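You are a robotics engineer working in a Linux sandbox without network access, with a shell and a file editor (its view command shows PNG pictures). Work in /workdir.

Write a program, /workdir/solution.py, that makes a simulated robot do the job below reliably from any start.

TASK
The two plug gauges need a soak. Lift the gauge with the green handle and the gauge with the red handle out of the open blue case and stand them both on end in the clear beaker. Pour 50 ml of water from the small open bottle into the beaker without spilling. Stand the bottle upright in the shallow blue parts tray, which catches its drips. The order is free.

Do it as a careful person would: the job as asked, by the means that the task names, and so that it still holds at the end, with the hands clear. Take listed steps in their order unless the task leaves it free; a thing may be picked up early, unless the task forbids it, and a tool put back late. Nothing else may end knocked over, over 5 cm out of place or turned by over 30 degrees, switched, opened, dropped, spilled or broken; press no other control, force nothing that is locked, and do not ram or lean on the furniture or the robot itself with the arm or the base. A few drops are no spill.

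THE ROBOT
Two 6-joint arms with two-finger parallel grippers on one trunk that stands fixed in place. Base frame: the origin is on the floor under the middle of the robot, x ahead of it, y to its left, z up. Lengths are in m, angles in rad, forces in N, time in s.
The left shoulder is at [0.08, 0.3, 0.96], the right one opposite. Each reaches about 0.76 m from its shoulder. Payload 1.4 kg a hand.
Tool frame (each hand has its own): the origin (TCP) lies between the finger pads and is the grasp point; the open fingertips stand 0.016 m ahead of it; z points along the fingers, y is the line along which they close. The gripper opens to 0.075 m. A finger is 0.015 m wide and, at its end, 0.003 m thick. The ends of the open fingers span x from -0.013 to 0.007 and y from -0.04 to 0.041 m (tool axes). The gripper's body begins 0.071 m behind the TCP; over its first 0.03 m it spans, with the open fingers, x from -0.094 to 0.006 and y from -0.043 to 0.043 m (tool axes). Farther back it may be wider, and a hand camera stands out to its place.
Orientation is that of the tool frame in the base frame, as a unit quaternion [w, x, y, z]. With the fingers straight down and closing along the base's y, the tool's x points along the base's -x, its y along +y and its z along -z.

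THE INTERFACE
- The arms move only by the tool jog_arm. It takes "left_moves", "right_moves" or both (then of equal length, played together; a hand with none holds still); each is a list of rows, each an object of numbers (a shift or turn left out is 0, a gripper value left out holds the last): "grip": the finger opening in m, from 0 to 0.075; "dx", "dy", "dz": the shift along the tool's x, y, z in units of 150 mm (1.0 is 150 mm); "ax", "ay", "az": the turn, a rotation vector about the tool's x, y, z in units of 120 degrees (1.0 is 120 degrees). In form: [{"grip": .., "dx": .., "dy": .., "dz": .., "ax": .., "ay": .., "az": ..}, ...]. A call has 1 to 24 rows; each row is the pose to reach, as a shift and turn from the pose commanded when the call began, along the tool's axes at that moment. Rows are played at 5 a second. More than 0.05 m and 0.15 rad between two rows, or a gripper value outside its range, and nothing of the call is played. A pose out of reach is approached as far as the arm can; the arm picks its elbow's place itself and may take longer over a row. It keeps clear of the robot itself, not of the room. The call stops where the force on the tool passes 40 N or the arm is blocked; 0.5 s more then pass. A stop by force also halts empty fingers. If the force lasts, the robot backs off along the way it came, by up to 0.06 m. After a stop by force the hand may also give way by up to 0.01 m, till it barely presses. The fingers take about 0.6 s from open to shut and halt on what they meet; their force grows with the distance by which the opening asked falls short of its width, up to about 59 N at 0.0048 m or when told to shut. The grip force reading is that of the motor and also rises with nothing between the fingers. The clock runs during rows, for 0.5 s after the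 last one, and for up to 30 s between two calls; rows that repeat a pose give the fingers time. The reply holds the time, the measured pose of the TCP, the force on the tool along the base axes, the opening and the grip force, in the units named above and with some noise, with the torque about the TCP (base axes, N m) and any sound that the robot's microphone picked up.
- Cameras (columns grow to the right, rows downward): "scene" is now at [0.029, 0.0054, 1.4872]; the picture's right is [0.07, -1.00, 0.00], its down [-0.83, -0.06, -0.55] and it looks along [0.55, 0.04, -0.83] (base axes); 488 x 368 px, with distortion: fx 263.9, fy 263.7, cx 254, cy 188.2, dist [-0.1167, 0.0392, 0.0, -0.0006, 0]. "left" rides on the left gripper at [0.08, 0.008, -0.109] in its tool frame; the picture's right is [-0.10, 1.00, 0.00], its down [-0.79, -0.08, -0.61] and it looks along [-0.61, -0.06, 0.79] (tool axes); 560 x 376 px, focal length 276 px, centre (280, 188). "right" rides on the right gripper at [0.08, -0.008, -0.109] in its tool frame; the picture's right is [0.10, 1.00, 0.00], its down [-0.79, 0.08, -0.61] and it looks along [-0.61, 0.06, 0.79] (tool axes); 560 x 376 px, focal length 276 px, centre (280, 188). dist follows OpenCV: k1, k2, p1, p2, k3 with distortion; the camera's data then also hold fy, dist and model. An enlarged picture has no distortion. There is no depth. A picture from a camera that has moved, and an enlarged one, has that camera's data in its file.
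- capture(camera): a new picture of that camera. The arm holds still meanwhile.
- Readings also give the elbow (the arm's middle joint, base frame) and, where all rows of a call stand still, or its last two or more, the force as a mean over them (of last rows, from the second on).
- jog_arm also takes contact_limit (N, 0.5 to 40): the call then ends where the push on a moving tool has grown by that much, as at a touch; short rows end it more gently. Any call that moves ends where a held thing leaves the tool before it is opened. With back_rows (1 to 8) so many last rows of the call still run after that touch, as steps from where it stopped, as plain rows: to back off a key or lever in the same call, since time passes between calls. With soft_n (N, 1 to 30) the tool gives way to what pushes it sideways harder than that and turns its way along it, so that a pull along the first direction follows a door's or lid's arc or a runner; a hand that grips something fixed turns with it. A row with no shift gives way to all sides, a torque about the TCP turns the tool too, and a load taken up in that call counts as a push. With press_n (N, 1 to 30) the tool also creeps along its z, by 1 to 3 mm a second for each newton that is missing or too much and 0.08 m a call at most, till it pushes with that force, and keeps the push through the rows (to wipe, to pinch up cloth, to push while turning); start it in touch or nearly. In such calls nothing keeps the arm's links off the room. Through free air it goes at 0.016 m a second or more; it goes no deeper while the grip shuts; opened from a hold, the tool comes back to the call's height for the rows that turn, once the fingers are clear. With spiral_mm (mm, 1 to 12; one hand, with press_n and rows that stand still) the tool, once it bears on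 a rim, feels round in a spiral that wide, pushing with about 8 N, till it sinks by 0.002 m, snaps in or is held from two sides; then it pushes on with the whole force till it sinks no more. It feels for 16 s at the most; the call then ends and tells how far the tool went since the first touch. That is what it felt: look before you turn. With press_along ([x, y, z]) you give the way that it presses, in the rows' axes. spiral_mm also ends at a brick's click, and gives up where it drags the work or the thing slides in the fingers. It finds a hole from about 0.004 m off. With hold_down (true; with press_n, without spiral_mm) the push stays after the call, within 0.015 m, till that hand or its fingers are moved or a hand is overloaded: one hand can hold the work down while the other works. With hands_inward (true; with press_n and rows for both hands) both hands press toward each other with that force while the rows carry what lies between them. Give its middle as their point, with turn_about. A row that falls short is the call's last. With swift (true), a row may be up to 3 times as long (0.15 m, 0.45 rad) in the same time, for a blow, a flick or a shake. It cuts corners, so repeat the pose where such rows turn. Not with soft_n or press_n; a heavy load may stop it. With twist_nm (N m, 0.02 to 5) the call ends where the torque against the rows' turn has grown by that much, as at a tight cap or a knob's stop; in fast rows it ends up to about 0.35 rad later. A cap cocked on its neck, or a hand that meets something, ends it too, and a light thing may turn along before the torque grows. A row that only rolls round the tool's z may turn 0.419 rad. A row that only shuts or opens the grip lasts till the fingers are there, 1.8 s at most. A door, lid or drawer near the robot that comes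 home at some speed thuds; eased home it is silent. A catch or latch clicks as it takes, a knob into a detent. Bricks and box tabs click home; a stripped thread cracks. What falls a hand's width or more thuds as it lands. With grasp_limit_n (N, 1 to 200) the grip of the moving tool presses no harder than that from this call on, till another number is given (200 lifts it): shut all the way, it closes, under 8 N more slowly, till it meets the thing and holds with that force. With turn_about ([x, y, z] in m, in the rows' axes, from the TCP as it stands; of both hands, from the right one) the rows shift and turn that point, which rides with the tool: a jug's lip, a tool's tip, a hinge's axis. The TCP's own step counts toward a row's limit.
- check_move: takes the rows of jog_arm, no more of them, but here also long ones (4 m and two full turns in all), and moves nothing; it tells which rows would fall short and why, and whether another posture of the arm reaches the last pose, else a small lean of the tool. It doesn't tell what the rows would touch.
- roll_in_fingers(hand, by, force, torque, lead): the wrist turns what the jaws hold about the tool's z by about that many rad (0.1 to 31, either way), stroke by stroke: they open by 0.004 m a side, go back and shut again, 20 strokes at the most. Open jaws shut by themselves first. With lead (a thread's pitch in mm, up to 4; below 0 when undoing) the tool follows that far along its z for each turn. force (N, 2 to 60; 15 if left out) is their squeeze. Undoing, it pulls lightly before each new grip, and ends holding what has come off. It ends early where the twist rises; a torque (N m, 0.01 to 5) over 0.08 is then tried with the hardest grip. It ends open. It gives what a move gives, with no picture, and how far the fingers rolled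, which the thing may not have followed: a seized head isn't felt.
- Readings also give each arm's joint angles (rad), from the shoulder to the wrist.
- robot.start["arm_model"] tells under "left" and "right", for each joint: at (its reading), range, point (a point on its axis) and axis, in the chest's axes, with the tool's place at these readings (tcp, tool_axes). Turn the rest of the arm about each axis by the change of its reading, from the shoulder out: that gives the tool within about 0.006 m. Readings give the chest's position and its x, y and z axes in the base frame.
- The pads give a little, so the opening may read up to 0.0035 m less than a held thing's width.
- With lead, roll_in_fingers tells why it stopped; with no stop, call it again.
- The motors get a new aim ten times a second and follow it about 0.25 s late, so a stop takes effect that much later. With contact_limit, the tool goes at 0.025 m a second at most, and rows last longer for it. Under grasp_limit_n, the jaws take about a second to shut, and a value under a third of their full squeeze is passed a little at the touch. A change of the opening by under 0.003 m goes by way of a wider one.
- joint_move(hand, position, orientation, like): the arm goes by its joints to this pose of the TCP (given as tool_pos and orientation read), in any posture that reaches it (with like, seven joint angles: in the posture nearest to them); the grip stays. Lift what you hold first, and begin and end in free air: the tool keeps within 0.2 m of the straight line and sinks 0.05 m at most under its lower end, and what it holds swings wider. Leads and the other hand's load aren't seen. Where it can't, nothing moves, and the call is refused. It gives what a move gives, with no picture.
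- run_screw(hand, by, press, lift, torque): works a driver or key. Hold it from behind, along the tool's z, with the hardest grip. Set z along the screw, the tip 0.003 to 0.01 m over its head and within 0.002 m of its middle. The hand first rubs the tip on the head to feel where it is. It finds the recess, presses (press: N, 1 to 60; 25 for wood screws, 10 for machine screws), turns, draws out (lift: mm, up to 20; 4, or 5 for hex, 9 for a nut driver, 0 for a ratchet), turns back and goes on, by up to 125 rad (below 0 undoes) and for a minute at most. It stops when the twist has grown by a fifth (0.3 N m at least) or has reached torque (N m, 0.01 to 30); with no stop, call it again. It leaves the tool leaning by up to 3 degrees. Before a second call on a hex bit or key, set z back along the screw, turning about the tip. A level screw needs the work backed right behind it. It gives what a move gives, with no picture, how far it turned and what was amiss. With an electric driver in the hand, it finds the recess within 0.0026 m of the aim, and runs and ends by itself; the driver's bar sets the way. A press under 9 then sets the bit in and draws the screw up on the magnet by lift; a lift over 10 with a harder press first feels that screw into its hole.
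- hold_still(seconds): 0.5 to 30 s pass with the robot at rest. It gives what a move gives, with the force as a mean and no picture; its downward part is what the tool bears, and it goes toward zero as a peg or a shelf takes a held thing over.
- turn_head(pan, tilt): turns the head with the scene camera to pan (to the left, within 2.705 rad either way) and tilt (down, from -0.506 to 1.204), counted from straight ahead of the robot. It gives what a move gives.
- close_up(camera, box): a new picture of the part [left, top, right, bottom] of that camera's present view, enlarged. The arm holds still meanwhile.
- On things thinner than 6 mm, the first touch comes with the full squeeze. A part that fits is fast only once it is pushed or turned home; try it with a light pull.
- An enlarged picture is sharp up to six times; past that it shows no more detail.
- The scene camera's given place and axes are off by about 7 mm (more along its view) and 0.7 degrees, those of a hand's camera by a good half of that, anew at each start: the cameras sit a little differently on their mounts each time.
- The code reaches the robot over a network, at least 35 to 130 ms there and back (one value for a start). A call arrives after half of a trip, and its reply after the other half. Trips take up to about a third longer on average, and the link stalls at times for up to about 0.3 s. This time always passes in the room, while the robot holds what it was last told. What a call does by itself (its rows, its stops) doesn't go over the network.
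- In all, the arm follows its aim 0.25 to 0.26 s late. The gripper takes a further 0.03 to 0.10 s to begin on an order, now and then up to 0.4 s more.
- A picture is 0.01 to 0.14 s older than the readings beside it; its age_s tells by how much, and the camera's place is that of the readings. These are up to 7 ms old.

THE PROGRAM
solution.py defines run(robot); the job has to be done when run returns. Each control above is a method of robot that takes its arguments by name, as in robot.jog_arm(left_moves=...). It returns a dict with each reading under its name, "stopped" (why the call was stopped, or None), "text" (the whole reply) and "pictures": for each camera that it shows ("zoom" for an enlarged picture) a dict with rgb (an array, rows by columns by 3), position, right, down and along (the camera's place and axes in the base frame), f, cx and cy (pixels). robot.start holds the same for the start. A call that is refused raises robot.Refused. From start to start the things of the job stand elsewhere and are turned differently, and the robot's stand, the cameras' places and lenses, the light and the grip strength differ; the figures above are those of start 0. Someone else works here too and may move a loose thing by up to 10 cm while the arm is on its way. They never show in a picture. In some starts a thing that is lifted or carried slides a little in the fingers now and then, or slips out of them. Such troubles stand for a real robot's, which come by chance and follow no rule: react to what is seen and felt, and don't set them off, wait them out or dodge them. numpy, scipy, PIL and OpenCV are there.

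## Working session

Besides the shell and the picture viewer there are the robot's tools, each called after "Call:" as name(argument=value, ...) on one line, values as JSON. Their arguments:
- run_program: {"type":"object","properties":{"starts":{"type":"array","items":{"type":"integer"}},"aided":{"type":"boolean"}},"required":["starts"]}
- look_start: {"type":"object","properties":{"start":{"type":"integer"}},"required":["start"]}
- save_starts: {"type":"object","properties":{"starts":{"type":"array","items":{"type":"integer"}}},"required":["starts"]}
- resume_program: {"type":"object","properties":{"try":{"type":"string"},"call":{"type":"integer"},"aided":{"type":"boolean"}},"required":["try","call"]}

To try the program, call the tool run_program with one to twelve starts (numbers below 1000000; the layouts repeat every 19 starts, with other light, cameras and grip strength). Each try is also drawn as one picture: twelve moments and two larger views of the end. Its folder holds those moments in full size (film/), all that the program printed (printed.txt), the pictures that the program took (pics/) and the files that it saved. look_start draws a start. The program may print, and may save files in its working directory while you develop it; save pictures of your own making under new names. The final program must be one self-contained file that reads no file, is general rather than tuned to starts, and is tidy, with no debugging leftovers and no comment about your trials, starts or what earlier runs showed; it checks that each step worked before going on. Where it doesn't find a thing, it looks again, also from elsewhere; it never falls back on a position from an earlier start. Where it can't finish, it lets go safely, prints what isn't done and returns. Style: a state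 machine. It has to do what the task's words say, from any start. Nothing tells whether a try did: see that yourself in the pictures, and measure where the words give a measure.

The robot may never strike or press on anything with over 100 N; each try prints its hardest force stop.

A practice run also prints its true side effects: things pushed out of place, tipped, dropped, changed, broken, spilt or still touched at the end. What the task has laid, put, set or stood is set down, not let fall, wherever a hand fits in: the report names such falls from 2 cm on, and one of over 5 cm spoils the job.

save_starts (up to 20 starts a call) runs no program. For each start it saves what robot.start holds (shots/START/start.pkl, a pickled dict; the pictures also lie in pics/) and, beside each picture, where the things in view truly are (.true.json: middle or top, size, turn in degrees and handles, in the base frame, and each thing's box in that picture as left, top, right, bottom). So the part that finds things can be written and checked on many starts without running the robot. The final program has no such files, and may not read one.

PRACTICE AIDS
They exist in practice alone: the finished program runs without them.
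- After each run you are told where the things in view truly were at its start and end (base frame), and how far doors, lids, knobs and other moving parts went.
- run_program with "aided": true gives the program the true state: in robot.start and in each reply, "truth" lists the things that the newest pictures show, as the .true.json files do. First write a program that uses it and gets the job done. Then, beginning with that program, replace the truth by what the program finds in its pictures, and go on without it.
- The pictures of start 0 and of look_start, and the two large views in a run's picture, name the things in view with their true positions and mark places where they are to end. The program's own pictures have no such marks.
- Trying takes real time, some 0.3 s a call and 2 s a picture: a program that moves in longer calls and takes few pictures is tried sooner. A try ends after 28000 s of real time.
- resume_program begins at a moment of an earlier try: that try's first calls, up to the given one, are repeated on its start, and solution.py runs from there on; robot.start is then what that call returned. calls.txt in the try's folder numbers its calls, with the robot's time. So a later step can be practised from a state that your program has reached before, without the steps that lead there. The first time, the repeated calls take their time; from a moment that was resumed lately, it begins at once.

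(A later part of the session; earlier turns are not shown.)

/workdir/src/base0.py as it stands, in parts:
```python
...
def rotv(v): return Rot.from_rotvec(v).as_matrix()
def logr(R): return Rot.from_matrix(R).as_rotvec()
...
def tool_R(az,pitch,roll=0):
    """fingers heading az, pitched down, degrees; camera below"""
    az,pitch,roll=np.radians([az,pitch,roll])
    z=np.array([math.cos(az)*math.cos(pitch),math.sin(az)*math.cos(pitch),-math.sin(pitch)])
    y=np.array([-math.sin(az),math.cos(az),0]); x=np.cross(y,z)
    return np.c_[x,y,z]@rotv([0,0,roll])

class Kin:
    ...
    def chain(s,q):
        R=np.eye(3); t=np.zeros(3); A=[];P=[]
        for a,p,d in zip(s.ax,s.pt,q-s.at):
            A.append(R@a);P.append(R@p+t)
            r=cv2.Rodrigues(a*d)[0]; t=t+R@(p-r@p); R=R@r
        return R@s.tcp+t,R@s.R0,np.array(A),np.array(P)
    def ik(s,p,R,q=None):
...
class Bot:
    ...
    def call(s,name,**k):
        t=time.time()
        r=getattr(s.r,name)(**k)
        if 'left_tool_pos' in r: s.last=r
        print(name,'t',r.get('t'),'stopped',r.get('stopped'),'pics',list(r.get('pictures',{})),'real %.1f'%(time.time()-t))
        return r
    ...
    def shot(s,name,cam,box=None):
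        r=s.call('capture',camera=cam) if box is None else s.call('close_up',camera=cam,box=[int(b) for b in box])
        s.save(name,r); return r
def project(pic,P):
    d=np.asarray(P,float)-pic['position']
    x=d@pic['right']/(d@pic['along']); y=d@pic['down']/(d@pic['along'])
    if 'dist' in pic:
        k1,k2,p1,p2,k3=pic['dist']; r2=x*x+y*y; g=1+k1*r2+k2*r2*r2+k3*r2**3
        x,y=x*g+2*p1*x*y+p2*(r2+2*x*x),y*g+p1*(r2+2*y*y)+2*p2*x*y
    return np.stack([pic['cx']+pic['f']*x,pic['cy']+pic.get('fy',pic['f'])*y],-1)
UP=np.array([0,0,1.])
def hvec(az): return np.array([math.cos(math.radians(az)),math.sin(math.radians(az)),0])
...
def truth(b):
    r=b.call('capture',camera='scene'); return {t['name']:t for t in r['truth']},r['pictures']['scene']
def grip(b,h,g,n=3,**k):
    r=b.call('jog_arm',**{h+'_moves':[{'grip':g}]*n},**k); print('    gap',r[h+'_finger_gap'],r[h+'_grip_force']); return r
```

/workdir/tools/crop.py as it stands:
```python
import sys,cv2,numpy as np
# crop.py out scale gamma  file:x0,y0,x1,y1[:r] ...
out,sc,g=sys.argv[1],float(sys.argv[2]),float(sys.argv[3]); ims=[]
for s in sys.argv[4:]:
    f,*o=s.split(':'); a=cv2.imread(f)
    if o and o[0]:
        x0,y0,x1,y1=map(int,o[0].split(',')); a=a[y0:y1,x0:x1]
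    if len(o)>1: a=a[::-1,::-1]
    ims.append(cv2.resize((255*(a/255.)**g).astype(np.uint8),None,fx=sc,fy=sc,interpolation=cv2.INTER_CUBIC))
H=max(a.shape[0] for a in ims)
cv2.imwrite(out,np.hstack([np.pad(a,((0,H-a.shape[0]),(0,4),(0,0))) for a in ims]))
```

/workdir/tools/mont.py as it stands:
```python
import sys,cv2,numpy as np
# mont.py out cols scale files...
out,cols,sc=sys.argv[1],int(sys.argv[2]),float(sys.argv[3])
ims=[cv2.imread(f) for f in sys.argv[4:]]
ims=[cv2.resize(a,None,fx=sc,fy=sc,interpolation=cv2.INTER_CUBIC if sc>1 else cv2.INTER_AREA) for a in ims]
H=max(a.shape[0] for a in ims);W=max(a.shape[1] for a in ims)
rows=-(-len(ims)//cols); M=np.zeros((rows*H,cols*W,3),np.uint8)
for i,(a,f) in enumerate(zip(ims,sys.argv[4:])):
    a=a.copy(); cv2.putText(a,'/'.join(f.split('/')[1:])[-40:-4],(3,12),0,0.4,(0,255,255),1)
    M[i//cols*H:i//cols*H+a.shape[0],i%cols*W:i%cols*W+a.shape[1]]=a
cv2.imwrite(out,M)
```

```bash
cd /workdir; cat >> src/base0.py <<'E'
LOG=[]
class Arm:
    def __init__(s,b,side):
        s.b=b; s.side=side; s.kin=Kin(b.r.start['arm_model'][side],np.array(b.r.start['chest position']))
        s.aim=s.pose(); s.goal=s.pose(); s.bias=np.zeros(6)
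    def pose(s): return s.b.pose(s.side)
    def q(s): return np.array(s.b.last[s.side+'_joint angles'])[[0,1,3,4,5,6]]
    def play(s,pts,grip=None,**k):
        for i in range(0,len(pts),24):
            p0,R0=s.aim; rows=[]
            for p,R in pts[i:i+24]:
                row=dict(zip(('dx','dy','dz','ax','ay','az'),map(float,np.r_[R0.T@(p-p0)/0.15,logr(R0.T@R)/math.radians(120)])))
                if grip is not None: row['grip']=grip
                rows.append(row)
            q0=s.q()
            r=s.b.call('jog_arm',**{s.side+'_moves':rows},**k); s.aim=(p,R)
            extra=[l for l in r['text'].split('\n') if not l.startswith(('t:','left_','right_','chest','head pan','right joints allow','left joints allow'))]
            if extra: print('   ',extra)
            p1,R1=s.pose(); q=s.q(); pp,RR,A,P=s.kin.chain(q); J=np.r_[np.cross(A,pp-P).T,A.T]
            dq=np.linalg.solve(J,np.r_[p-p1,logr(R@R1.T)])
            LOG.append(dict(side=s.side,q0=q0,q=q,dq=dq,aim=s.aim,pose=(p1,R1),F=r[s.side+'_force'],M=r[s.side+'_moment'],gap=r[s.side+'_finger_gap'],stopped=r['stopped']))
            s.dq=dq
            if r['stopped']: s.aim=s.pose(); break
        return r
    def go(s,poses,step=0.03,astep=0.1,**k):
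        p,R=s.aim; pts=[]
        for g in poses:
            s.goal=(np.array(g[0],float),g[1])
            p1,R1=s.goal[0]+s.bias[:3],rotv(s.bias[3:])@g[1]; w=logr(R.T@R1)
            n=max(1,math.ceil(np.linalg.norm(p1-p)/step),math.ceil(np.linalg.norm(w)/astep))
            pts+=[(p+(p1-p)*i/n,R@rotv(w*i/n)) for i in range(1,n+1)]; p,R=p1,R1
        r=s.play(pts,**k); e=s.err(); h=s.side
        print('   ',h,'short mm',np.round(e[:3]*1000,1),'deg',np.round(np.degrees(e[3:]),1),'F',r[h+'_force'],'q',s.q(),'dq',np.round(s.dq*1000),'gap',r[h+'_finger_gap'])
        return r
    def err(s):
        p,R=s.pose(); return np.r_[s.goal[0]-p,logr(s.goal[1]@R.T)]
    def settle(s,tol=0.002,n=3):
        for i in range(n):
            e=s.err()
            if np.linalg.norm(e[:3])<tol and np.linalg.norm(e[3:])<0.015: break
            s.bias=np.clip(s.bias+e,-np.array([.02,.02,.03,.08,.08,.08]),[.02,.02,.03,.08,.08,.08])
            s.go([s.goal])
E
cat src/base0.py > solution.py; cat >> solution.py <<'E'
def run(robot):
    b=Bot(robot); L=Arm(b,'left'); Rr=Arm(b,'right')
    T={t['name']:t for t in robot.start['truth']}
    Rr.go([([0.26,-0.3,1.0],tool_R(0,70))]); L.go([([0.28,0.3,1.0],tool_R(0,70))])
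    B=np.array(T['small water bottle']['centre']); az=math.degrees(math.atan2(B[1]-0.3,B[0]-0.06))
    R=tool_R(az,29); G=np.array([B[0],B[1],0.958])-0.004*hvec(az)
    L.go([(G-0.08*hvec(az)+0.04*UP,R)])
    T,pic=truth(b); B=np.array(T['small water bottle']['centre']); print(B)
    G=np.array([B[0],B[1],0.958])-0.004*hvec(az)
    L.go([(G-0.06*hvec(az),R)]); L.settle(); b.shot('pre','left'); b.shot('prez','left',[180,20,420,300])
    L.go([(G,R)],step=0.015); L.settle()
    grip(b,'left',0.0,grasp_limit_n=30)
    p,R=L.pose(); b.shot('held','left')
    gam=30
    base=R.T@(np.array([B[0],B[1],0.88])-p); a=R.T@UP; n=R.T@hvec(az-90+gam)
    lip=base+0.14*a+0.011*n
    L.go([(p+0.13*UP,R)],step=0.015); L.settle()
    T,pic=truth(b); K=np.array(T['sample beaker']['centre']); print(T['small water bottle'],K)
    paz=-130
    R1=rotv(UP*math.radians(paz-(az-90+gam)))@R
    def pose(t):
        Rt=rotv(np.cross(UP,hvec(paz))*math.radians(t))@R1
        l=np.array([K[0],K[1],0.975+np.interp(t,[0,45,60,75,85],[0.17,0.10,0.07,0.045,0.037])])-hvec(paz)*np.interp(t,[0,60],[0.06,0.002])
        return l-Rt@lip,Rt
    L.go([pose(0)],step=0.015,astep=0.05)
    T,pic=truth(b); K=np.array(T['sample beaker']['centre']); print(T['small water bottle'],K)
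    Rr.go([([0.28,-0.2,1.02],tool_R(10,50)),([K[0]-0.125,K[1]-0.075,0.99],tool_R(28,45))])
    r=b.shot('rv','right'); rp=r['pictures']['right']
    t0=0
    for t in (60,75,80,83,85,86,87,88,89,90,91):
        L.go([pose(x) for x in np.linspace(t0,t,1+math.ceil((t-t0)/3))[1:]]); t0=t
        if t<=75: L.settle()
        b.call('hold_still',seconds=2)
        u,v=project(pic,K+[0,0,0.02]); r=b.shot(f's{t}','scene',[u-45,v-38,u+45,v+32])
        print('TRUE',t,[(x['centre'],x['tilt']) for x in r['truth'] if 'small water' in x['name'] or 'beaker' in x['name']])
        u,v=project(rp,K); r=b.shot(f'r{t}','right',[u-120,max(v-70,0),u+120,v+110])
    b.shot('lv','left')
    L.go([pose(x) for x in np.linspace(t0,0,30)[1:]])
    L.go([([0.5,0.25,1.09],R)],step=0.015,astep=0.05)
    u,v=project(pic,K); b.shot('send','scene',[u-40,v-30,u+40,v+30])
    b.shot('lend','left',[180,20,420,300])
    for i,(d,z,pitch) in enumerate(((0.10,0.965,35),(0.08,0.97,45),(0.08,1.0,50),(0.06,1.03,55),(0.10,0.95,45))):
        Rr.go([([K[0]-d,K[1]-0.02,z],tool_R(10,pitch))]); Rr.settle(n=1)
        rp=b.shot(f'e{i}','right')['pictures']['right']; u,v=project(rp,K-[0,0,0.035]); b.shot(f'ez{i}','right',[u-75,max(v-50,0),u+75,v+50])
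    pickle.dump(LOG,open('log.pkl','wb'))
E
```

```text
(no output)
```

Call:
run_program(starts=[0], aided=true)

```text
start 0: the program ran to its end; ended at 97 s after 93 calls; force stops 0; side effects: water bottle is still touched; picture: runs/005_start0/film.png
truly, at the start (base frame, m): green plug gauge middle [0.541, -0.15, 0.89], turned 180.0 degrees; sample beaker middle [0.528, -0.005, 0.927], turned 151.0 degrees; red plug gauge middle [0.491, -0.15, 0.89], turned 180.0 degrees; small water bottle middle [0.583, 0.173, 0.95], turned 91.0 degrees; parts tray top [0.429, 0.25, 0.884], turned 97.0 degrees; blue parts tray middle [0.429, 0.25, 0.889], turned 97.0 degrees; water bottle cap middle [0.45, 0.45, 0.887], turned -180.0 degrees; gauge case catch middle [0.449, -0.128, 0.905], slid to 0.022 (shut 0.0, open 0.022); blue gauge case middle [0.519, -0.15, 0.894], turned -180.0 degrees; gauge case lid middle [0.606, -0.151, 0.971], turned to 105.0 degrees (shut 0.0, open 105.0); belt speed dial middle [0.545, 0.59, 0.946], turned to 0.0 degrees (shut -90.0, open 90.0)
truly, at the end (base frame, m): green plug gauge middle [0.541, -0.15, 0.89], turned 180.0 degrees; sample beaker middle [0.528, -0.005, 0.927], turned 151.0 degrees; red plug gauge middle [0.491, -0.15, 0.89], turned 180.0 degrees; small water bottle middle [0.505, 0.245, 1.076], turned 91.0 degrees; parts tray top [0.429, 0.25, 0.884], turned 97.0 degrees; gauge case catch middle [0.449, -0.128, 0.905], slid to 0.022 (shut 0.0, open 0.022); blue gauge case middle [0.519, -0.15, 0.894], turned -180.0 degrees; blue parts tray middle [0.429, 0.25, 0.889], turned 97.0 degrees; gauge case lid middle [0.606, -0.151, 0.971], turned to 105.0 degrees (shut 0.0, open 105.0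); water bottle cap middle [0.45, 0.45, 0.887], turned -180.0 degrees; empty graphite tray middle [0.768, -0.27, 0.883], turned -180.0 degrees
truly, parts that move: gauge case catch slides from 0 (shut) to 22 (open) mm: 22 at the start, 22 to 22 on the way, 22 at the end; gauge case lid turns from 0 (shut) to 105 (open) degrees: 105 at the start, 105 to 105 on the way, 105 at the end; belt speed dial turns from -90 (shut) to 90 (open) degrees: 0 at the start, 0 to 0 on the way, 0 at the end; belt emergency stop slides from 0 (shut) to 8 (open) mm: 0 at the start, 0 to 0 on the way, 0 at the end
6.   8. -22.   8.   6.] gap 0.0468
close_up t None stopped None pics ['zoom'] real 2.4
close_up t None stopped None pics ['zoom'] real 1.7
jog_arm t 87.4 stopped None pics [] real 3.1
    right short mm [1.6 2.9 1.3] deg [ 0.3 -0.4 -0.2] F [-1.3, -1.3, 2.0] q [0.777 0.171 1.946 0.166 2.051 0.374] dq [  4.   7. -10.  -4.   6.   5.] gap 0.0749
jog_arm t 88.2 stopped None pics [] real 1.6
    right short mm [-0.2 -0.2 -0.6] deg [-0.  -0.   0.1] F [-2.5, -3.8, -0.5] q [0.78  0.178 1.934 0.164 2.056 0.38 ] dq [ 3.  6. -6. -8.  4.  2.] gap 0.0749
capture t None stopped None pics ['right'] real 1.7
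close_up t None stopped None pics ['zoom'] real 2.2
jog_arm t 89.6 stopped None pics [] real 2.2
    right short mm [ 0.  -2.1 -3.7] deg [-0.2  0.8 -0.1] F [-4.9, -4.0, -2.1] q [0.716 0.305 1.646 0.464 1.946 0.394] dq [ -2.  13. -12.   8.  -3.   7.] gap 0.0749
jog_arm t 90.6 stopped None pics [] real 1.8
    right short mm [-1.1 -0.9 -1.1] deg [-0.2  0.3  0.1] F [-2.6, -1.8, -0.5] q [0.71  0.312 1.642 0.469 1.944 0.398] dq [ -3.  12. -10.  12.  -6.   6.] gap 0.0749
capture t None stopped None pics ['right'] real 1.7
close_up t None stopped None pics ['zoom'] real 1.9
jog_arm t 91.9 stopped None pics [] real 2.3
    right short mm [ 0.7 -1.3 -0.1] deg [0.  0.1 0.1] F [-3.7, -3.2, -2.8] q [0.698 0.367 1.408 0.735 1.902 0.415] dq [ -7.  13. -12.   8.  -9.   2.] gap 0.0749
capture t None stopped None pics ['right'] real 1.7
close_up t None stopped None pics ['zoom'] real 1.7
jog_arm t 93.4 stopped None pics [] real 2.6
    right short mm [-0.8 -2.3 -0.8] deg [-0.3  0.   0.3] F [1.2, 2.3, 0.8] q [0.649 0.55  0.981 1.051 1.836 0.405] dq [-5.  7. -1.  4. -4. -2.] gap 0.0749
jog_arm t 94.2 stopped None pics [] real 1.6
    right short mm [-0.1 -0.1  2.7] deg [ 0.3 -0.4  0.1] F [-2.6, -1.5, -0.9] q [0.648 0.55  0.99  1.051 1.836 0.398] dq [-5. -2.  4. -2. -4. -4.] gap 0.0749
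capture t None stopped None pics ['right'] real 1.7
close_up t None stopped None pics ['zoom'] real 1.5
jog_arm t 95.8 stopped None pics [] real 2.1
    right short mm [-1.5  1.6  6.9] deg [ 0.6 -1.6 -0.2] F [5.3, 5.2, 0.5] q [0.733 0.295 1.758 0.414 1.946 0.421] dq [  5. -16.  15. -16.  11.   4.] gap 0.0749
jog_arm t 96.7 stopped None pics [] real 1.4
    right short mm [0.3 0.2 0.3] deg [0.3 0.1 0.1] F [6.9, 5.3, 0.7] q [0.745 0.274 1.773 0.396 1.969 0.424] dq [  3. -16.  14. -16.   6.   4.] gap 0.0749
capture t None stopped None pics ['right'] real 1.8
close_up t None stopped None pics ['zoom'] real 1.3
```

```bash
cd /workdir; F=runs/005_start0; grep -e short -e TRUE -e 'name' $F/printed.txt | sed -e "s/'size': \[[^]]*\], //g" | cut -c1-190 | head -52 | grep -v right; python3 tools/mont.py view/a.png 4 0.88 $F/s83*png $F/s86*png $F/s88*png $F/s91*png  $F/r83*png $F/r86*png $F/r88*png $F/r91*png $F/send*png $F/lend*png $F/prez*png $F/lv*png
```

```text
    left short mm [ 0.4 -0.4  3.1] deg [-0.  -0.8  0.2] F [2.0, -1.7, -0.5] q [ 0.    -0.342  2.035  1.114  1.573 -0.003] dq [  2. -10.  -4.   0.   1.   5.] gap 0.0752
    left short mm [ 2.2 -2.2 -1.9] deg [ 0.2 -0.2 -0.7] F [-1.6, 1.6, 2.1] q [ 2.360e-01  2.000e-03  2.086e+00 -9.000e-03  1.578e+00  9.000e-03] dq [  2.  11.  -1. -13.  -7.  -9.] gap 0.0752
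    left short mm [ 0.1 -1.6 -5.8] deg [ 0.3  0.4 -0.5] F [-3.9, 2.4, 1.4] q [ 0.237  0.131  2.108 -0.169  1.578  0.009] dq [  2.  13.   4. -10.  -4.  -7.] gap 0.0752
    left short mm [-0.6  0.1  0.1] deg [-0.   0.2  0. ] F [-0.6, 0.6, 2.2] q [ 2.370e-01  1.450e-01  2.114e+00 -1.830e-01  1.569e+00 -2.000e-03] dq [ 2. 12.  2. -2. -5. -5.] gap 0.0752
    left short mm [1.4 0.2 2.5] deg [0.  0.3 0.2] F [-5.5, 1.1, -0.6] q [ 0.239  0.351  1.861 -0.14   1.569 -0.002] dq [  1.  14. -16.  14.  -3.  -5.] gap 0.0752
    left short mm [ 0.1 -0.2 -0.1] deg [0.  0.3 0.2] F [-4.2, 0.9, 0.0] q [ 0.237  0.353  1.847 -0.127  1.569 -0.002] dq [  2.  16. -22.  23.   1.  -2.] gap 0.0752
    left short mm [ 0.3 -0.1 18. ] deg [-0.8 -2.4  0.2] F [-1.1, -0.2, -3.3] q [ 0.239  0.316  1.4    0.41   1.566 -0.009] dq [  1.  -9. -24.   2.  -1.   1.] gap 0.047
    left short mm [ 0.4 -0.5  6.9] deg [-0.5 -1.4  0.2] F [-0.8, 0.2, -5.0] q [ 0.239  0.305  1.386  0.417  1.566 -0.007] dq [  2. -21. -16. -19.   1.   6.] gap 0.047
    left short mm [ 0.4  0.8 -1. ] deg [-0.1 -0.2  0.2] F [0.0, 0.9, -3.6] q [ 0.241  0.295  1.382  0.41   1.567 -0.005] dq [  1. -23.  -6. -33.   2.   8.] gap 0.047
{'name': 'small water bottle', 'centre': [0.583, 0.173, 1.079], 'yaw': 91.0, 'tilt': 1, 'foot_top_z': [1.009, 1.15]} [ 0.528 -0.005  0.927]
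    left short mm [ -1.2  -1.6 -18.7] deg [ 0.6  2.3 -1. ] F [-12.8, 2.5, -8.4] q [ 0.271  0.763  0.567  0.96   0.794 -0.592] dq [  3.  18. -36.   8. -12.  -8.] gap 0.047
{'name': 'small water bottle', 'centre': [0.574, 0.056, 1.083], 'yaw': 37.0, 'tilt': 3, 'foot_top_z': [1.011, 1.155]} [ 0.528 -0.005  0.927]
    left short mm [ 0.5  1.1 -5.4] deg [ 0.5  0.6 -0.1] F [5.7, -3.4, 0.9] q [ 0.576  0.456  1.391  0.393  1.684 -1.192] dq [  2. -17.  -6. -19.  12. -11.] gap 0.047
    left short mm [ 0.4  1.  -4.4] deg [0.3 0.6 0. ] F [1.3, 0.3, 0.1] q [ 0.576  0.456  1.391  0.393  1.684 -1.192] dq [ -0. -10.  -9. -12.   9. -11.] gap 0.047
    left short mm [ 1.3 -0.5 -3.3] deg [-0.   0.2  0. ] F [1.1, -0.5, -1.0] q [ 0.574  0.456  1.391  0.401  1.684 -1.196] dq [ -1.  -2. -10. -16.   7. -10.] gap 0.047
    left short mm [ 1.1 -0.7 -3. ] deg [ 0.   0.2 -0.1] F [-2.8, 1.7, -1.1] q [ 0.574  0.456  1.393  0.4    1.684 -1.194] dq [ -2.   6. -12. -19.   4. -11.] gap 0.047
TRUE 60 [([0.528, -0.005, 0.927], 0), ([0.567, 0.049, 1.013], 57)]
    left short mm [-1.6 -1.  -0.6] deg [0.3 0.1 0.3] F [2.7, -2.5, 1.4] q [ 0.62   0.459  1.539  0.185  1.871 -1.379] dq [  4.   0. -11. -14.  16.  -9.] gap 0.047
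    left short mm [ 0.3 -0.1 -0.2] deg [-0.2  0.   0.2] F [3.0, -0.7, 0.1] q [ 0.627  0.459  1.538  0.192  1.881 -1.377] dq [  3.   2. -13. -14.  17.  -4.] gap 0.047
TRUE 75 [([0.528, -0.005, 0.927], 0), ([0.573, 0.052, 1.001], 72)]
    left short mm [-0.8  0.6 -4.6] deg [-0.   0.2  0.1] F [0.5, -1.3, 1.5] q [ 0.644  0.461  1.559  0.138  1.946 -1.442] dq [  3.   3.   2. -26.  15.  -7.] gap 0.047
TRUE 80 [([0.528, -0.005, 0.927], 0), ([0.574, 0.051, 1.007], 77)]
    left short mm [-0.2  1.1 -5.4] deg [ 0.3  0.3 -0.2] F [1.6, -0.3, 0.6] q [ 0.656  0.461  1.581  0.094  1.988 -1.478] dq [  1.   5.   1. -25.  12. -14.] gap 0.047
TRUE 83 [([0.528, -0.005, 0.927], 0), ([0.574, 0.051, 1.009], 80)]
    left short mm [-0.5  0.4 -4.3] deg [ 0.2  0.1 -0.1] F [-1.1, 1.7, -0.8] q [ 0.66   0.463  1.597  0.07   2.005 -1.51 ] dq [  3.   5.   1. -28.  16. -14.] gap 0.047
TRUE 85 [([0.528, -0.005, 0.927], 0), ([0.574, 0.051, 1.008], 82)]
    left short mm [-0.8  0.6 -4.3] deg [-0.1  0.3  0.1] F [2.4, -0.6, 0.6] q [ 0.661  0.463  1.604  0.051  2.018 -1.529] dq [  2.   4.  -1. -25.  14.  -7.] gap 0.047
TRUE 86 [([0.528, -0.005, 0.927], 0), ([0.575, 0.051, 1.009], 84)]
    left short mm [-1.4 -0.1 -5. ] deg [-0.   0.3 -0.2] F [3.1, -2.2, 1.6] q [ 0.665  0.464  1.606  0.04   2.033 -1.539] dq [  3.   3.   4. -29.  11. -11.] gap 0.047
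TRUE 87 [([0.528, -0.005, 0.927], 0), ([0.575, 0.051, 1.011], 85)]
    left short mm [-0.7  0.5 -2.5] deg [-0.   0.1  0.1] F [1.6, -0.4, -0.1] q [ 0.668  0.464  1.618  0.024  2.04  -1.557] dq [  3.   3.  -4. -24.  16. -10.] gap 0.047
TRUE 88 [([0.528, -0.005, 0.927], 0), ([0.575, 0.051, 1.01], 85)]
    left short mm [-1.1 -0.1 -3.7] deg [ 0.   0.2 -0.1] F [4.0, -3.1, 0.8] q [ 0.67   0.464  1.623  0.009  2.054 -1.573] dq [  4.   4.  -1. -26.  14. -11.] gap 0.047
TRUE 89 [([0.528, -0.005, 0.927], 0), ([0.575, 0.051, 1.011], 87)]
    left short mm [-1.   0.2 -2.2] deg [-0.   0.1  0.2] F [1.6, 0.3, 1.0] q [ 0.672  0.466  1.63  -0.005  2.059 -1.59 ] dq [  4.   4.  -6. -21.  18.  -9.] gap 0.0468
TRUE 90 [([0.528, -0.005, 0.927], 0), ([0.575, 0.051, 1.012], 87)]
    left short mm [-0.9 -0.3 -4.4] deg [-0.   0.5 -0.3] F [5.2, -3.6, 0.9] q [ 0.677  0.464  1.634 -0.023  2.08  -1.604] dq [  2.   5.  -5. -19.   7. -11.] gap 0.0468
TRUE 91 [([0.528, -0.005, 0.927], 0), ([0.575, 0.05, 1.015], 89)]
    left short mm [-0.8  1.1 -8.7] deg [-0.5  1.8 -0.2] F [5.7, -0.1, 2.1] q [ 0.279  0.784  0.553  0.983  0.799 -0.613] dq [ -2.  12. -15.  -1.  -6.   8.] gap 0.0468
    left short mm [-2.1  3.3 -0.3] deg [-0.3 -0.2  0.4] F [6.0, -0.8, 3.7] q [ 0.072 -0.044  1.761  0.377  1.417 -0.094] dq [ -2. -16.   8. -22.   8.   6.] gap 0.0468
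```

View /workdir/view/a.png

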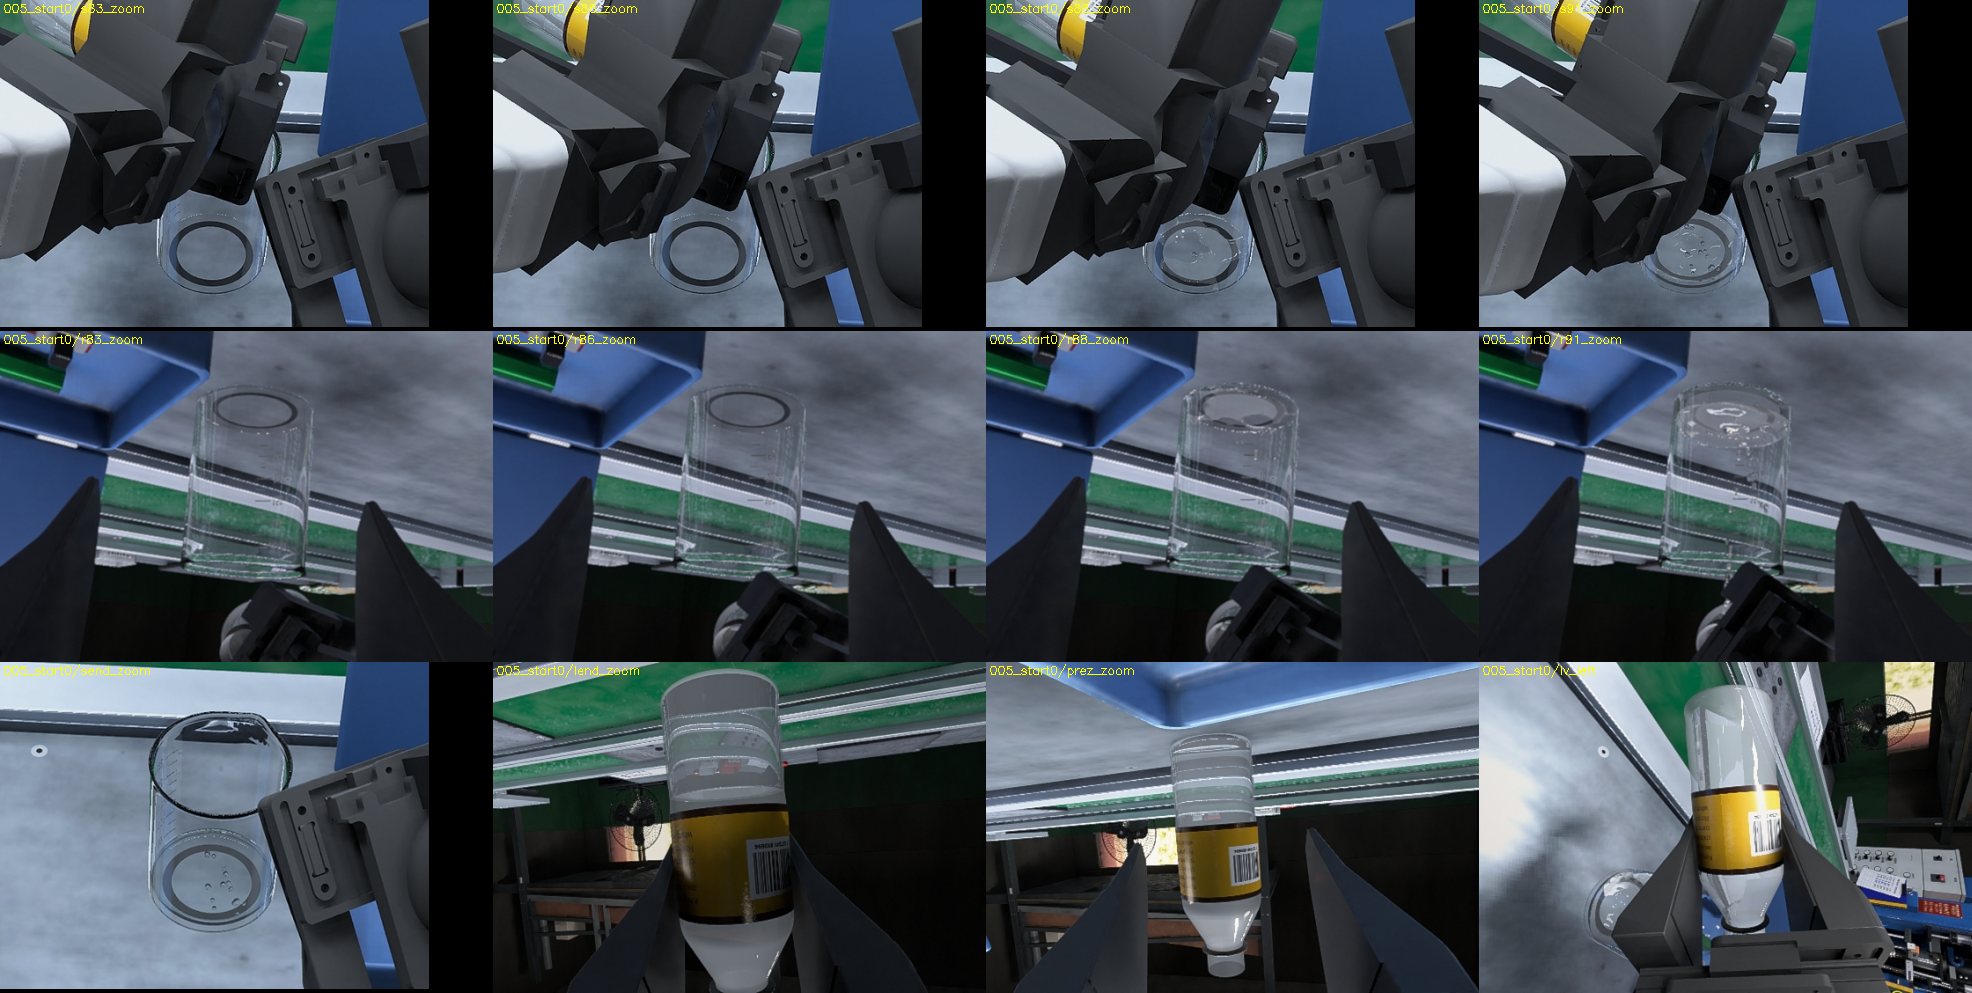

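```bash
cd /workdir; F=runs/005_start0; python3 tools/crop.py view/a1.png 1.15 1 $F/ez0_zoom.png::r $F/ez1_zoom.png::r $F/ez2_zoom.png::r;  python3 tools/crop.py view/a2.png 1.15 1 $F/ez3_zoom.png::r $F/ez4_zoom.png::r $F/lend_zoom.png::r; python3 tools/crop.py view/a3.png 3.3 1 $F/s83_zoom.png:160,190,330,330  $F/send_zoom.png:150,175,320,315  $F/s91_zoom.png:160,190,330,330; python3 -c "
import cv2,numpy as np
a=[cv2.imread(f'view/a{i}.png') for i in (1,2,3)];W=max(x.shape[1] for x in a)
cv2.imwrite('view/a.png',np.vstack([np.pad(x,((0,0),(0,W-x.shape[1]),(0,0))) for x in a]))"
```

```text
(no output)
```

View /workdir/view/a.png

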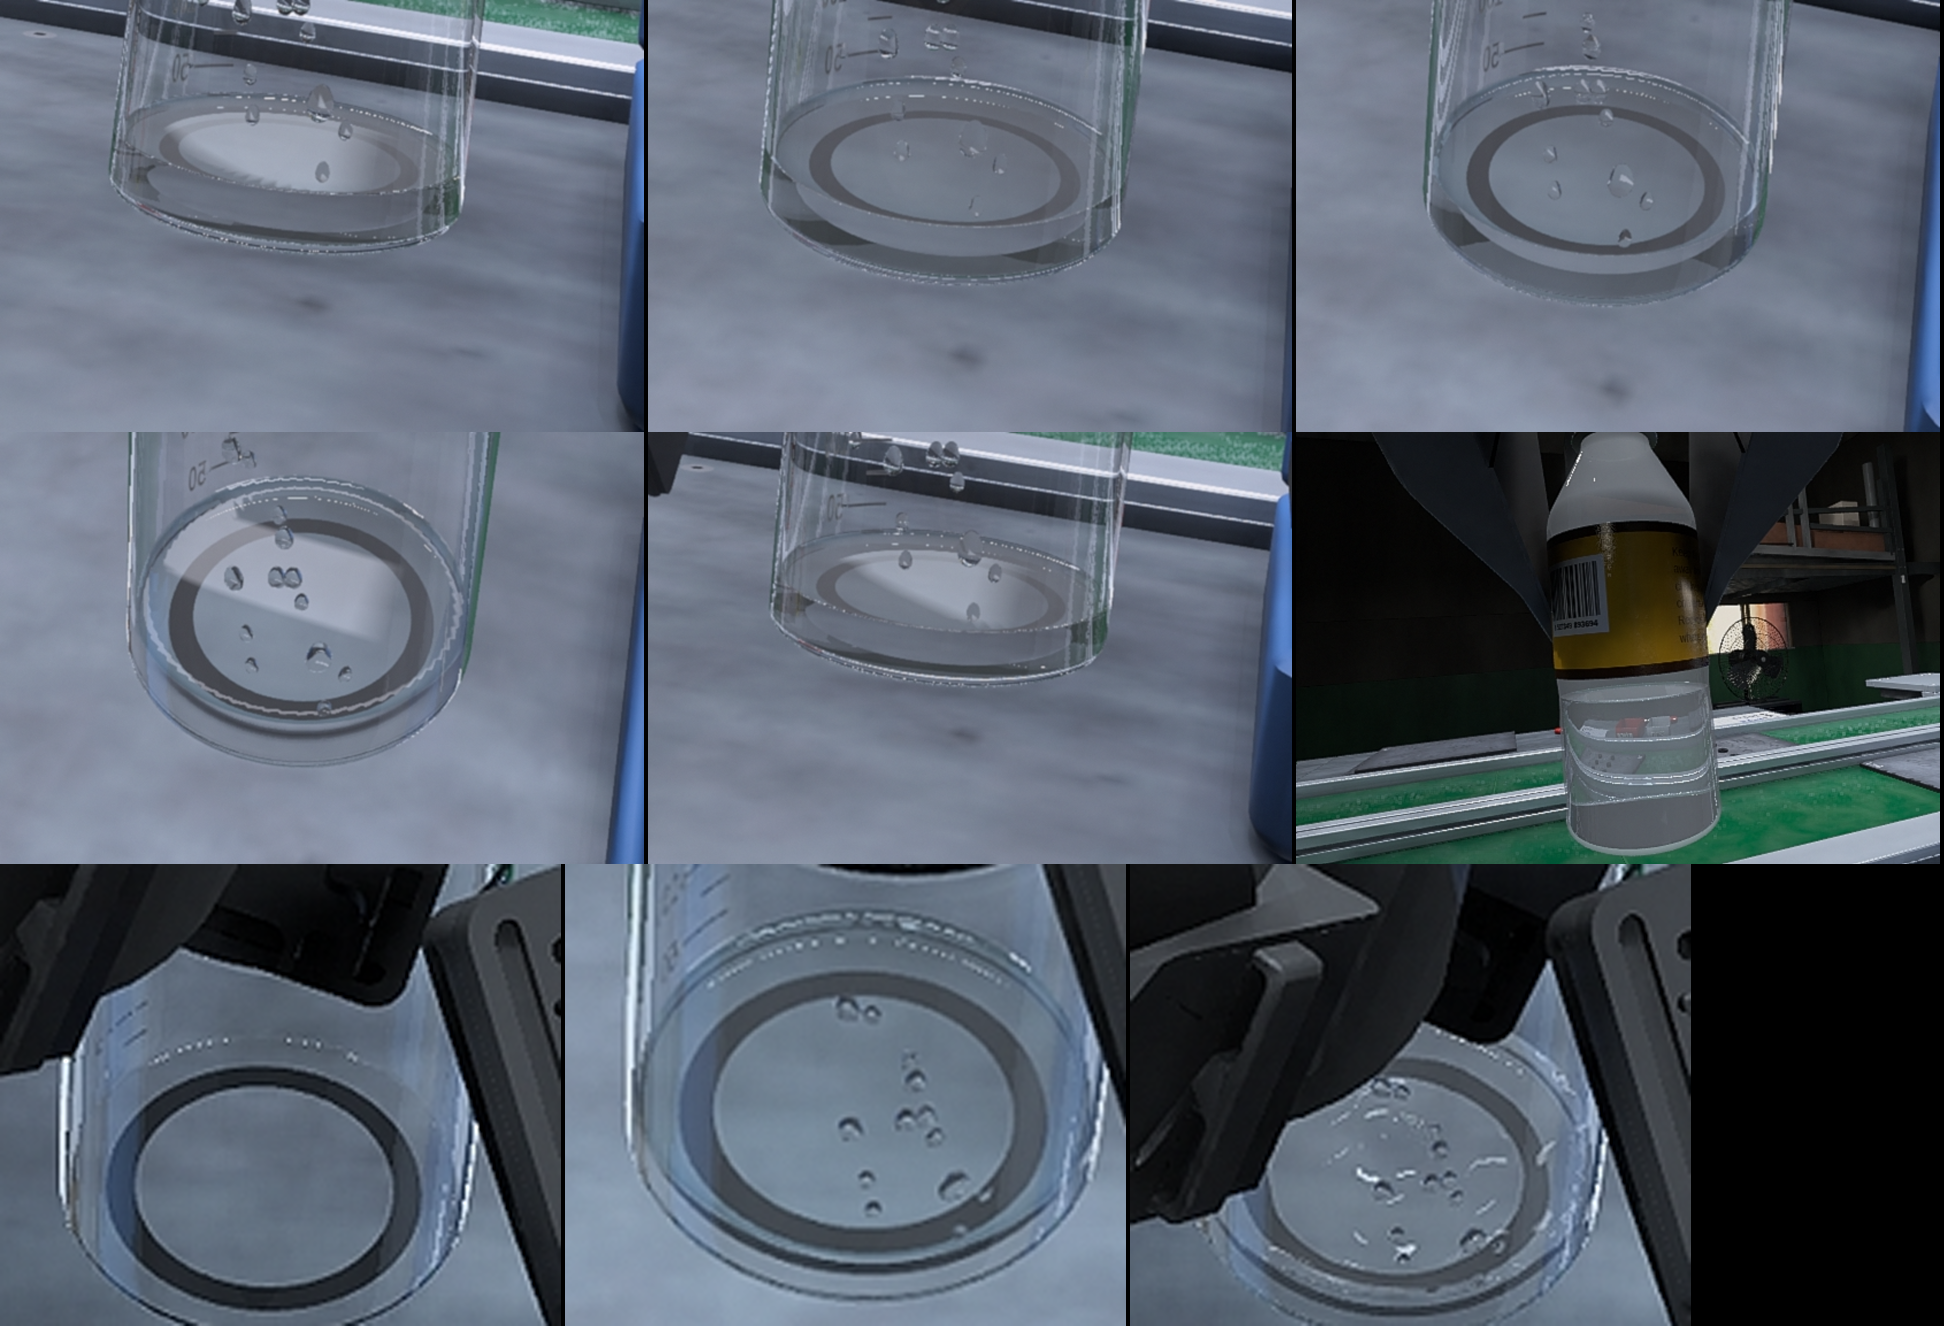

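```bash
cd /workdir; cat >> src/base0.py <<'E'
def gauge_R(az,th,lean):
    u=hvec(az); R=np.c_[u,np.cross(-UP,u),-UP]@rotv([0,-math.radians(th),0])
    R=np.c_[u*math.cos(math.radians(th))+UP*math.sin(math.radians(th)),np.cross(-UP,u),-UP*math.cos(math.radians(th))+u*math.sin(math.radians(th))]
    return rotv(u*math.radians(lean)*(-1 if u[1]>0 else 1))@R
def jgo(a,p,R,seed=None,**k):
    q0,_=a.kin.ik(*a.goal,a.q()); q1,e=a.kin.ik(np.array(p),R,q0 if seed is None else seed); print('jgo',e,q1.round(2))
    n=max(2,int(abs(q1-q0).max()/0.08))
    return a.go([a.kin.chain(q0+(q1-q0)*i/n)[:2] for i in range(1,n+1)],step=0.045,astep=0.14,**k)
TIP=np.array([-0.003,0,0.016])
E
cat src/base0.py > solution.py; cat >> solution.py <<'E'
def run(robot):
    b=Bot(robot); L=Arm(b,'left'); A=Arm(b,'right')
    T={t['name']:t for t in robot.start['truth']}
    L.go([([0.28,0.3,1.0],tool_R(0,70)),([0.2,0.47,1.02],tool_R(50,65))]); A.go([([0.26,-0.3,1.0],tool_R(0,70))])
    C=np.array(T['blue gauge case']['centre']); spot=np.array([C[0]-0.025,C[1]+0.02,0.8835])
    def tr(name):
        T,pic=truth(b); t=T.get(name); print('TRUE',t); return T,pic
    def touch(p,R,tag):
        A.go([(p+0.03*UP,R)],grip=0.03); A.settle(); b.shot(tag+'a','right')
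        A.go([(p+0.008*UP,R)],step=0.01); A.settle(n=1)
        for dz in (0.004,0,-0.004,-0.008):
            A.go([(p+dz*UP,R)],step=0.004); print('tip z',(A.pose()[0]+A.pose()[1]@TIP)[2])
        b.shot(tag+'b','right',[180,60,380,240])
    for k,name in enumerate(('red plug gauge','green plug gauge')):
        G=np.array(T[name]['centre']); R=gauge_R(-90,-10,5)
        p=np.array([G[0],G[1]-0.003,0.8835])-R@TIP
        jgo(A,p+[-0.07,0,0.1],R); touch(p,R,f'p{k}')
        grip(b,'right',0.0,grasp_limit_n=40)
        A.go([(p+0.06*UP,R)],step=0.015); b.shot(f'p{k}c','right',[180,60,380,240]); tr(name)
        R2=gauge_R(100,-10,-5); p2=spot+0.003*hvec(100)-R2@TIP
        A.go([(spot+[-0.02,0,0.065]-R@TIP,R)])
        jgo(A,p2+[-0.02,0,0.065],R2,seed=[0.4,0.5,1.5,1,1.57,1.8])
        A.go([(p2+0.015*UP,R2)]); A.settle(); A.go([(p2-0.002*UP,R2)],step=0.005)
        grip(b,'right',0.03); A.go([(p2+0.03*UP,R2)]); T2,pic=tr(name)
        G=np.array(T2[name]['centre']); az=(T2[name]['yaw']+90)%360; print('az',az)
        R3=gauge_R(az,25,0); p3=np.array([G[0],G[1],0.8835])-0.032*hvec(az)-R3@TIP
        touch(p3,R3,f'q{k}')
        grip(b,'right',0.0)
        A.go([(p3+0.07*UP,R3)],step=0.015); b.shot(f'q{k}c','right'); T2,pic=tr(name)
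        K=np.array(T2['sample beaker']['centre']); K[2]=0.887
        h=math.degrees(math.atan2(K[1]+0.3,K[0]-0.06)); side=hvec(h+90)*(1-2*k)
        R4=rotv(hvec(h)*math.radians(-8 if k==0 else 0))@tool_R(h,35)
        top=K+0.014*hvec(h)+side*(0.006 if k==0 else 0.004)+0.075*UP
        held=R3.T@(np.array([0,0,0.0065])+0.0*hvec(az))+TIP
        p4=top-R4@held
        jgo(A,p4-0.10*hvec(h)+0.09*UP,R4,seed=[0.4,0.2,1.8,0.3,1.57,0])
        A.go([(p4-0.10*hvec(h)+0.04*UP-0.035*hvec(h+90),R4)]); b.shot(f'k{k}a','right')
        T2,pic=tr(name); print(T2['sample beaker']['centre'])
        A.go([(p4-0.09*hvec(h)+0.105*UP,R4),(p4+0.105*UP,R4)]); A.settle(); b.shot(f'k{k}b','right')
        u,v=project(pic,K+[0,0,0.06]); box=[u-45,v-40,u+45,v+30]; b.shot(f'k{k}bs','scene',box)
        A.go([(p4+0.03*UP,R4)],step=0.01); A.settle(); b.shot(f'k{k}c','right')
        A.go([(p4,R4)],step=0.005); b.shot(f'k{k}d','right'); b.shot(f'k{k}ds','scene',box); tr(name)
        grip(b,'right',0.021); b.shot(f'k{k}e','right')
        A.go([(p4+0.03*UP-0.005*hvec(h),R4),(p4+0.09*UP-0.09*hvec(h),R4)],step=0.015); b.shot(f'k{k}f','scene',box); tr(name)
    pickle.dump(LOG,open('log.pkl','wb'))
E
```

```text
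(no output)
```

Call:
run_program(starts=[2], aided=true)

```text
start 2: the program ran to its end; ended at 149 s after 140 calls; force stops 0; side effects: plug gauge green was dragged, not carried; picture: runs/006_start2/film.png
truly, at the start (base frame, m): green plug gauge middle [0.541, -0.15, 0.89], turned 180.0 degrees; sample beaker middle [0.474, 0.017, 0.927], turned 145.0 degrees; red plug gauge middle [0.491, -0.15, 0.89], turned 180.0 degrees; small water bottle middle [0.596, 0.241, 0.95], turned -150.0 degrees; parts tray top [0.436, 0.249, 0.884], turned 21.0 degrees; blue parts tray middle [0.436, 0.249, 0.889], turned 21.0 degrees; water bottle cap middle [0.45, 0.45, 0.887], turned -180.0 degrees; gauge case catch middle [0.449, -0.128, 0.905], slid to 0.022 (shut 0.0, open 0.022); blue gauge case middle [0.519, -0.15, 0.894], turned -180.0 degrees; gauge case lid middle [0.606, -0.151, 0.971], turned to 105.0 degrees (shut 0.0, open 105.0); belt speed dial middle [0.545, 0.59, 0.946], turned to 0.0 degrees (shut -90.0, open 90.0)
truly, at the end (base frame, m): green plug gauge middle [0.57, -0.172, 0.89], turned -172.0 degrees; sample beaker middle [0.474, 0.017, 0.927], turned 145.0 degrees; red plug gauge middle [0.551, -0.15, 0.89], turned -110.0 degrees; small water bottle middle [0.596, 0.241, 0.95], turned -150.0 degrees; parts tray top [0.436, 0.249, 0.884], turned 21.0 degrees; gauge case catch middle [0.475, -0.163, 0.905], slid to 0.022 (shut 0.0, open 0.022); blue gauge case middle [0.547, -0.177, 0.894], turned -174.0 degrees; gauge case lid middle [0.633, -0.168, 0.971], turned to 105.0 degrees (shut 0.0, open 105.0); water bottle cap middle [0.45, 0.45, 0.887], turned -180.0 degrees; belt emergency stop middle [0.455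, 0.59, 0.961], slid to 0.0 (shut 0.0, open 0.008); blue parts tray middle [0.436, 0.249, 0.889], turned 21.0 degrees; empty graphite tray middle [0.768, -0.27, 0.883], turned -180.0 degrees; belt speed dial middle [0.545, 0.59, 0.946], turned to 0.0 degrees (shut -90.0, open 90.0); right lane switch middle [0.545, 0.685, 0.943], turned to 0.0 degrees (shut -45.0, open 45.0)
truly, parts that move: gauge case catch slides from 0 (shut) to 22 (open) mm: 22 at the start, 22 to 22 on the way, 22 at the end; gauge case lid turns from 0 (shut) to 105 (open) degrees: 105 at the start, 103.3 to 105 on the way, 105 at the end; belt speed dial turns from -90 (shut) to 90 (open) degrees: 0 at the start, 0 to 0 on the way, 0 at the end; right lane switch turns from -45 (shut) to 45 (open) degrees: 0 at the start, 0 to 0 on the way, 0 at the end; belt emergency stop slides from 0 (shut) to 8 (open) mm: 0 at the start, 0 to 0 on the way, 0 at the end
 F [-10.9, -4.0, -5.0] q [0.316 0.745 0.84  1.349 1.977 0.695] dq [  491. -1224.  1631. -1411.  -201.  -738.] gap 0.0
jog_arm t 136.7 stopped None pics [] real 0.8
    right short mm [-29.6 211.7 100.5] deg [ 12.8 -31.1  64.4] F [-4.5, -2.5, -1.6] q [0.316 0.745 0.834 1.353 1.977 0.695] dq [  490. -1225.  1643. -1418.  -201.  -738.] gap 0.0
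capture t None stopped None pics ['right'] real 1.3
close_up t None stopped None pics ['zoom'] real 1.1
jog_arm t 139.3 stopped None pics [] real 2.4
    right short mm [  7.1 202.8  76.8] deg [ 12.1 -29.3  65. ] F [5.9, 3.0, 3.7] q [0.37  0.548 1.365 1.018 2.007 0.754] dq [  488.  -740.   787. -1047.  -164.  -770.] gap 0.0
jog_arm t 140.2 stopped None pics [] real 1.8
    right short mm [  6.6 205.4  77.1] deg [ 11.6 -28.9  65. ] F [5.3, 4.6, 5.8] q [0.365 0.534 1.389 0.991 2.007 0.749] dq [  485.  -700.   726. -1018.  -173.  -770.] gap 0.0
jog_arm t 141.0 stopped None pics [] real 1.1
    right short mm [  6.6 205.9  77.1] deg [ 11.2 -29.   64.4] F [3.6, 4.3, 6.1] q [0.36  0.525 1.401 0.979 1.997 0.737] dq [ 481. -662.  667. -984. -175. -759.] gap 0.0
jog_arm t 141.9 stopped None pics [] real 1.2
    right short mm [  6.3 207.6  77.3] deg [ 10.6 -29.5  63.6] F [3.4, 5.7, 5.4] q [0.349 0.518 1.412 0.965 1.977 0.719] dq [ 481. -626.  614. -949. -175. -736.] gap 0.0
capture t None stopped None pics ['right'] real 1.4
jog_arm t 143.9 stopped None pics [] real 2.3
    right short mm [  7.4 206.7  49.2] deg [  7.7 -25.6  64.1] F [1.2, 2.3, 12.1] q [0.363 0.449 1.539 0.836 2.005 0.733] dq [ 471. -515.  571. -965. -193. -762.] gap 0.0
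capture t None stopped None pics ['right'] real 1.3
close_up t None stopped None pics ['zoom'] real 1.2
capture t None stopped None pics ['scene'] real 1.2
TRUE {'name': 'green plug gauge', 'centre': [0.567, -0.174, 0.89], 'size': [0.013, 0.08, 0.015], 'yaw': -172.0, 'tilt': 30, 'foot_top_z': [0.881, 0.9]}
jog_arm t 145.9 stopped None pics [] real 1.7
    gap 0.0205 0.0
capture t None stopped None pics ['right'] real 1.4
jog_arm t 148.7 stopped None pics [] real 2.8
    right short mm [-38.1 129.   50.3] deg [ 13.1 -30.6  64.7] F [-6.8, -4.7, -4.8] q [0.433 0.536 1.035 1.412 2.009 0.822] dq [  386. -1035.  1321. -1367.  -109.  -891.] gap 0.0211
close_up t None stopped None pics ['zoom'] real 1.3
capture t None stopped None pics ['scene'] real 1.4
TRUE {'name': 'green plug gauge', 'centre': [0.57, -0.172, 0.89], 'size': [0.013, 0.08, 0.015], 'yaw': -172.0, 'tilt': 30, 'foot_top_z': [0.881, 0.9]}
```

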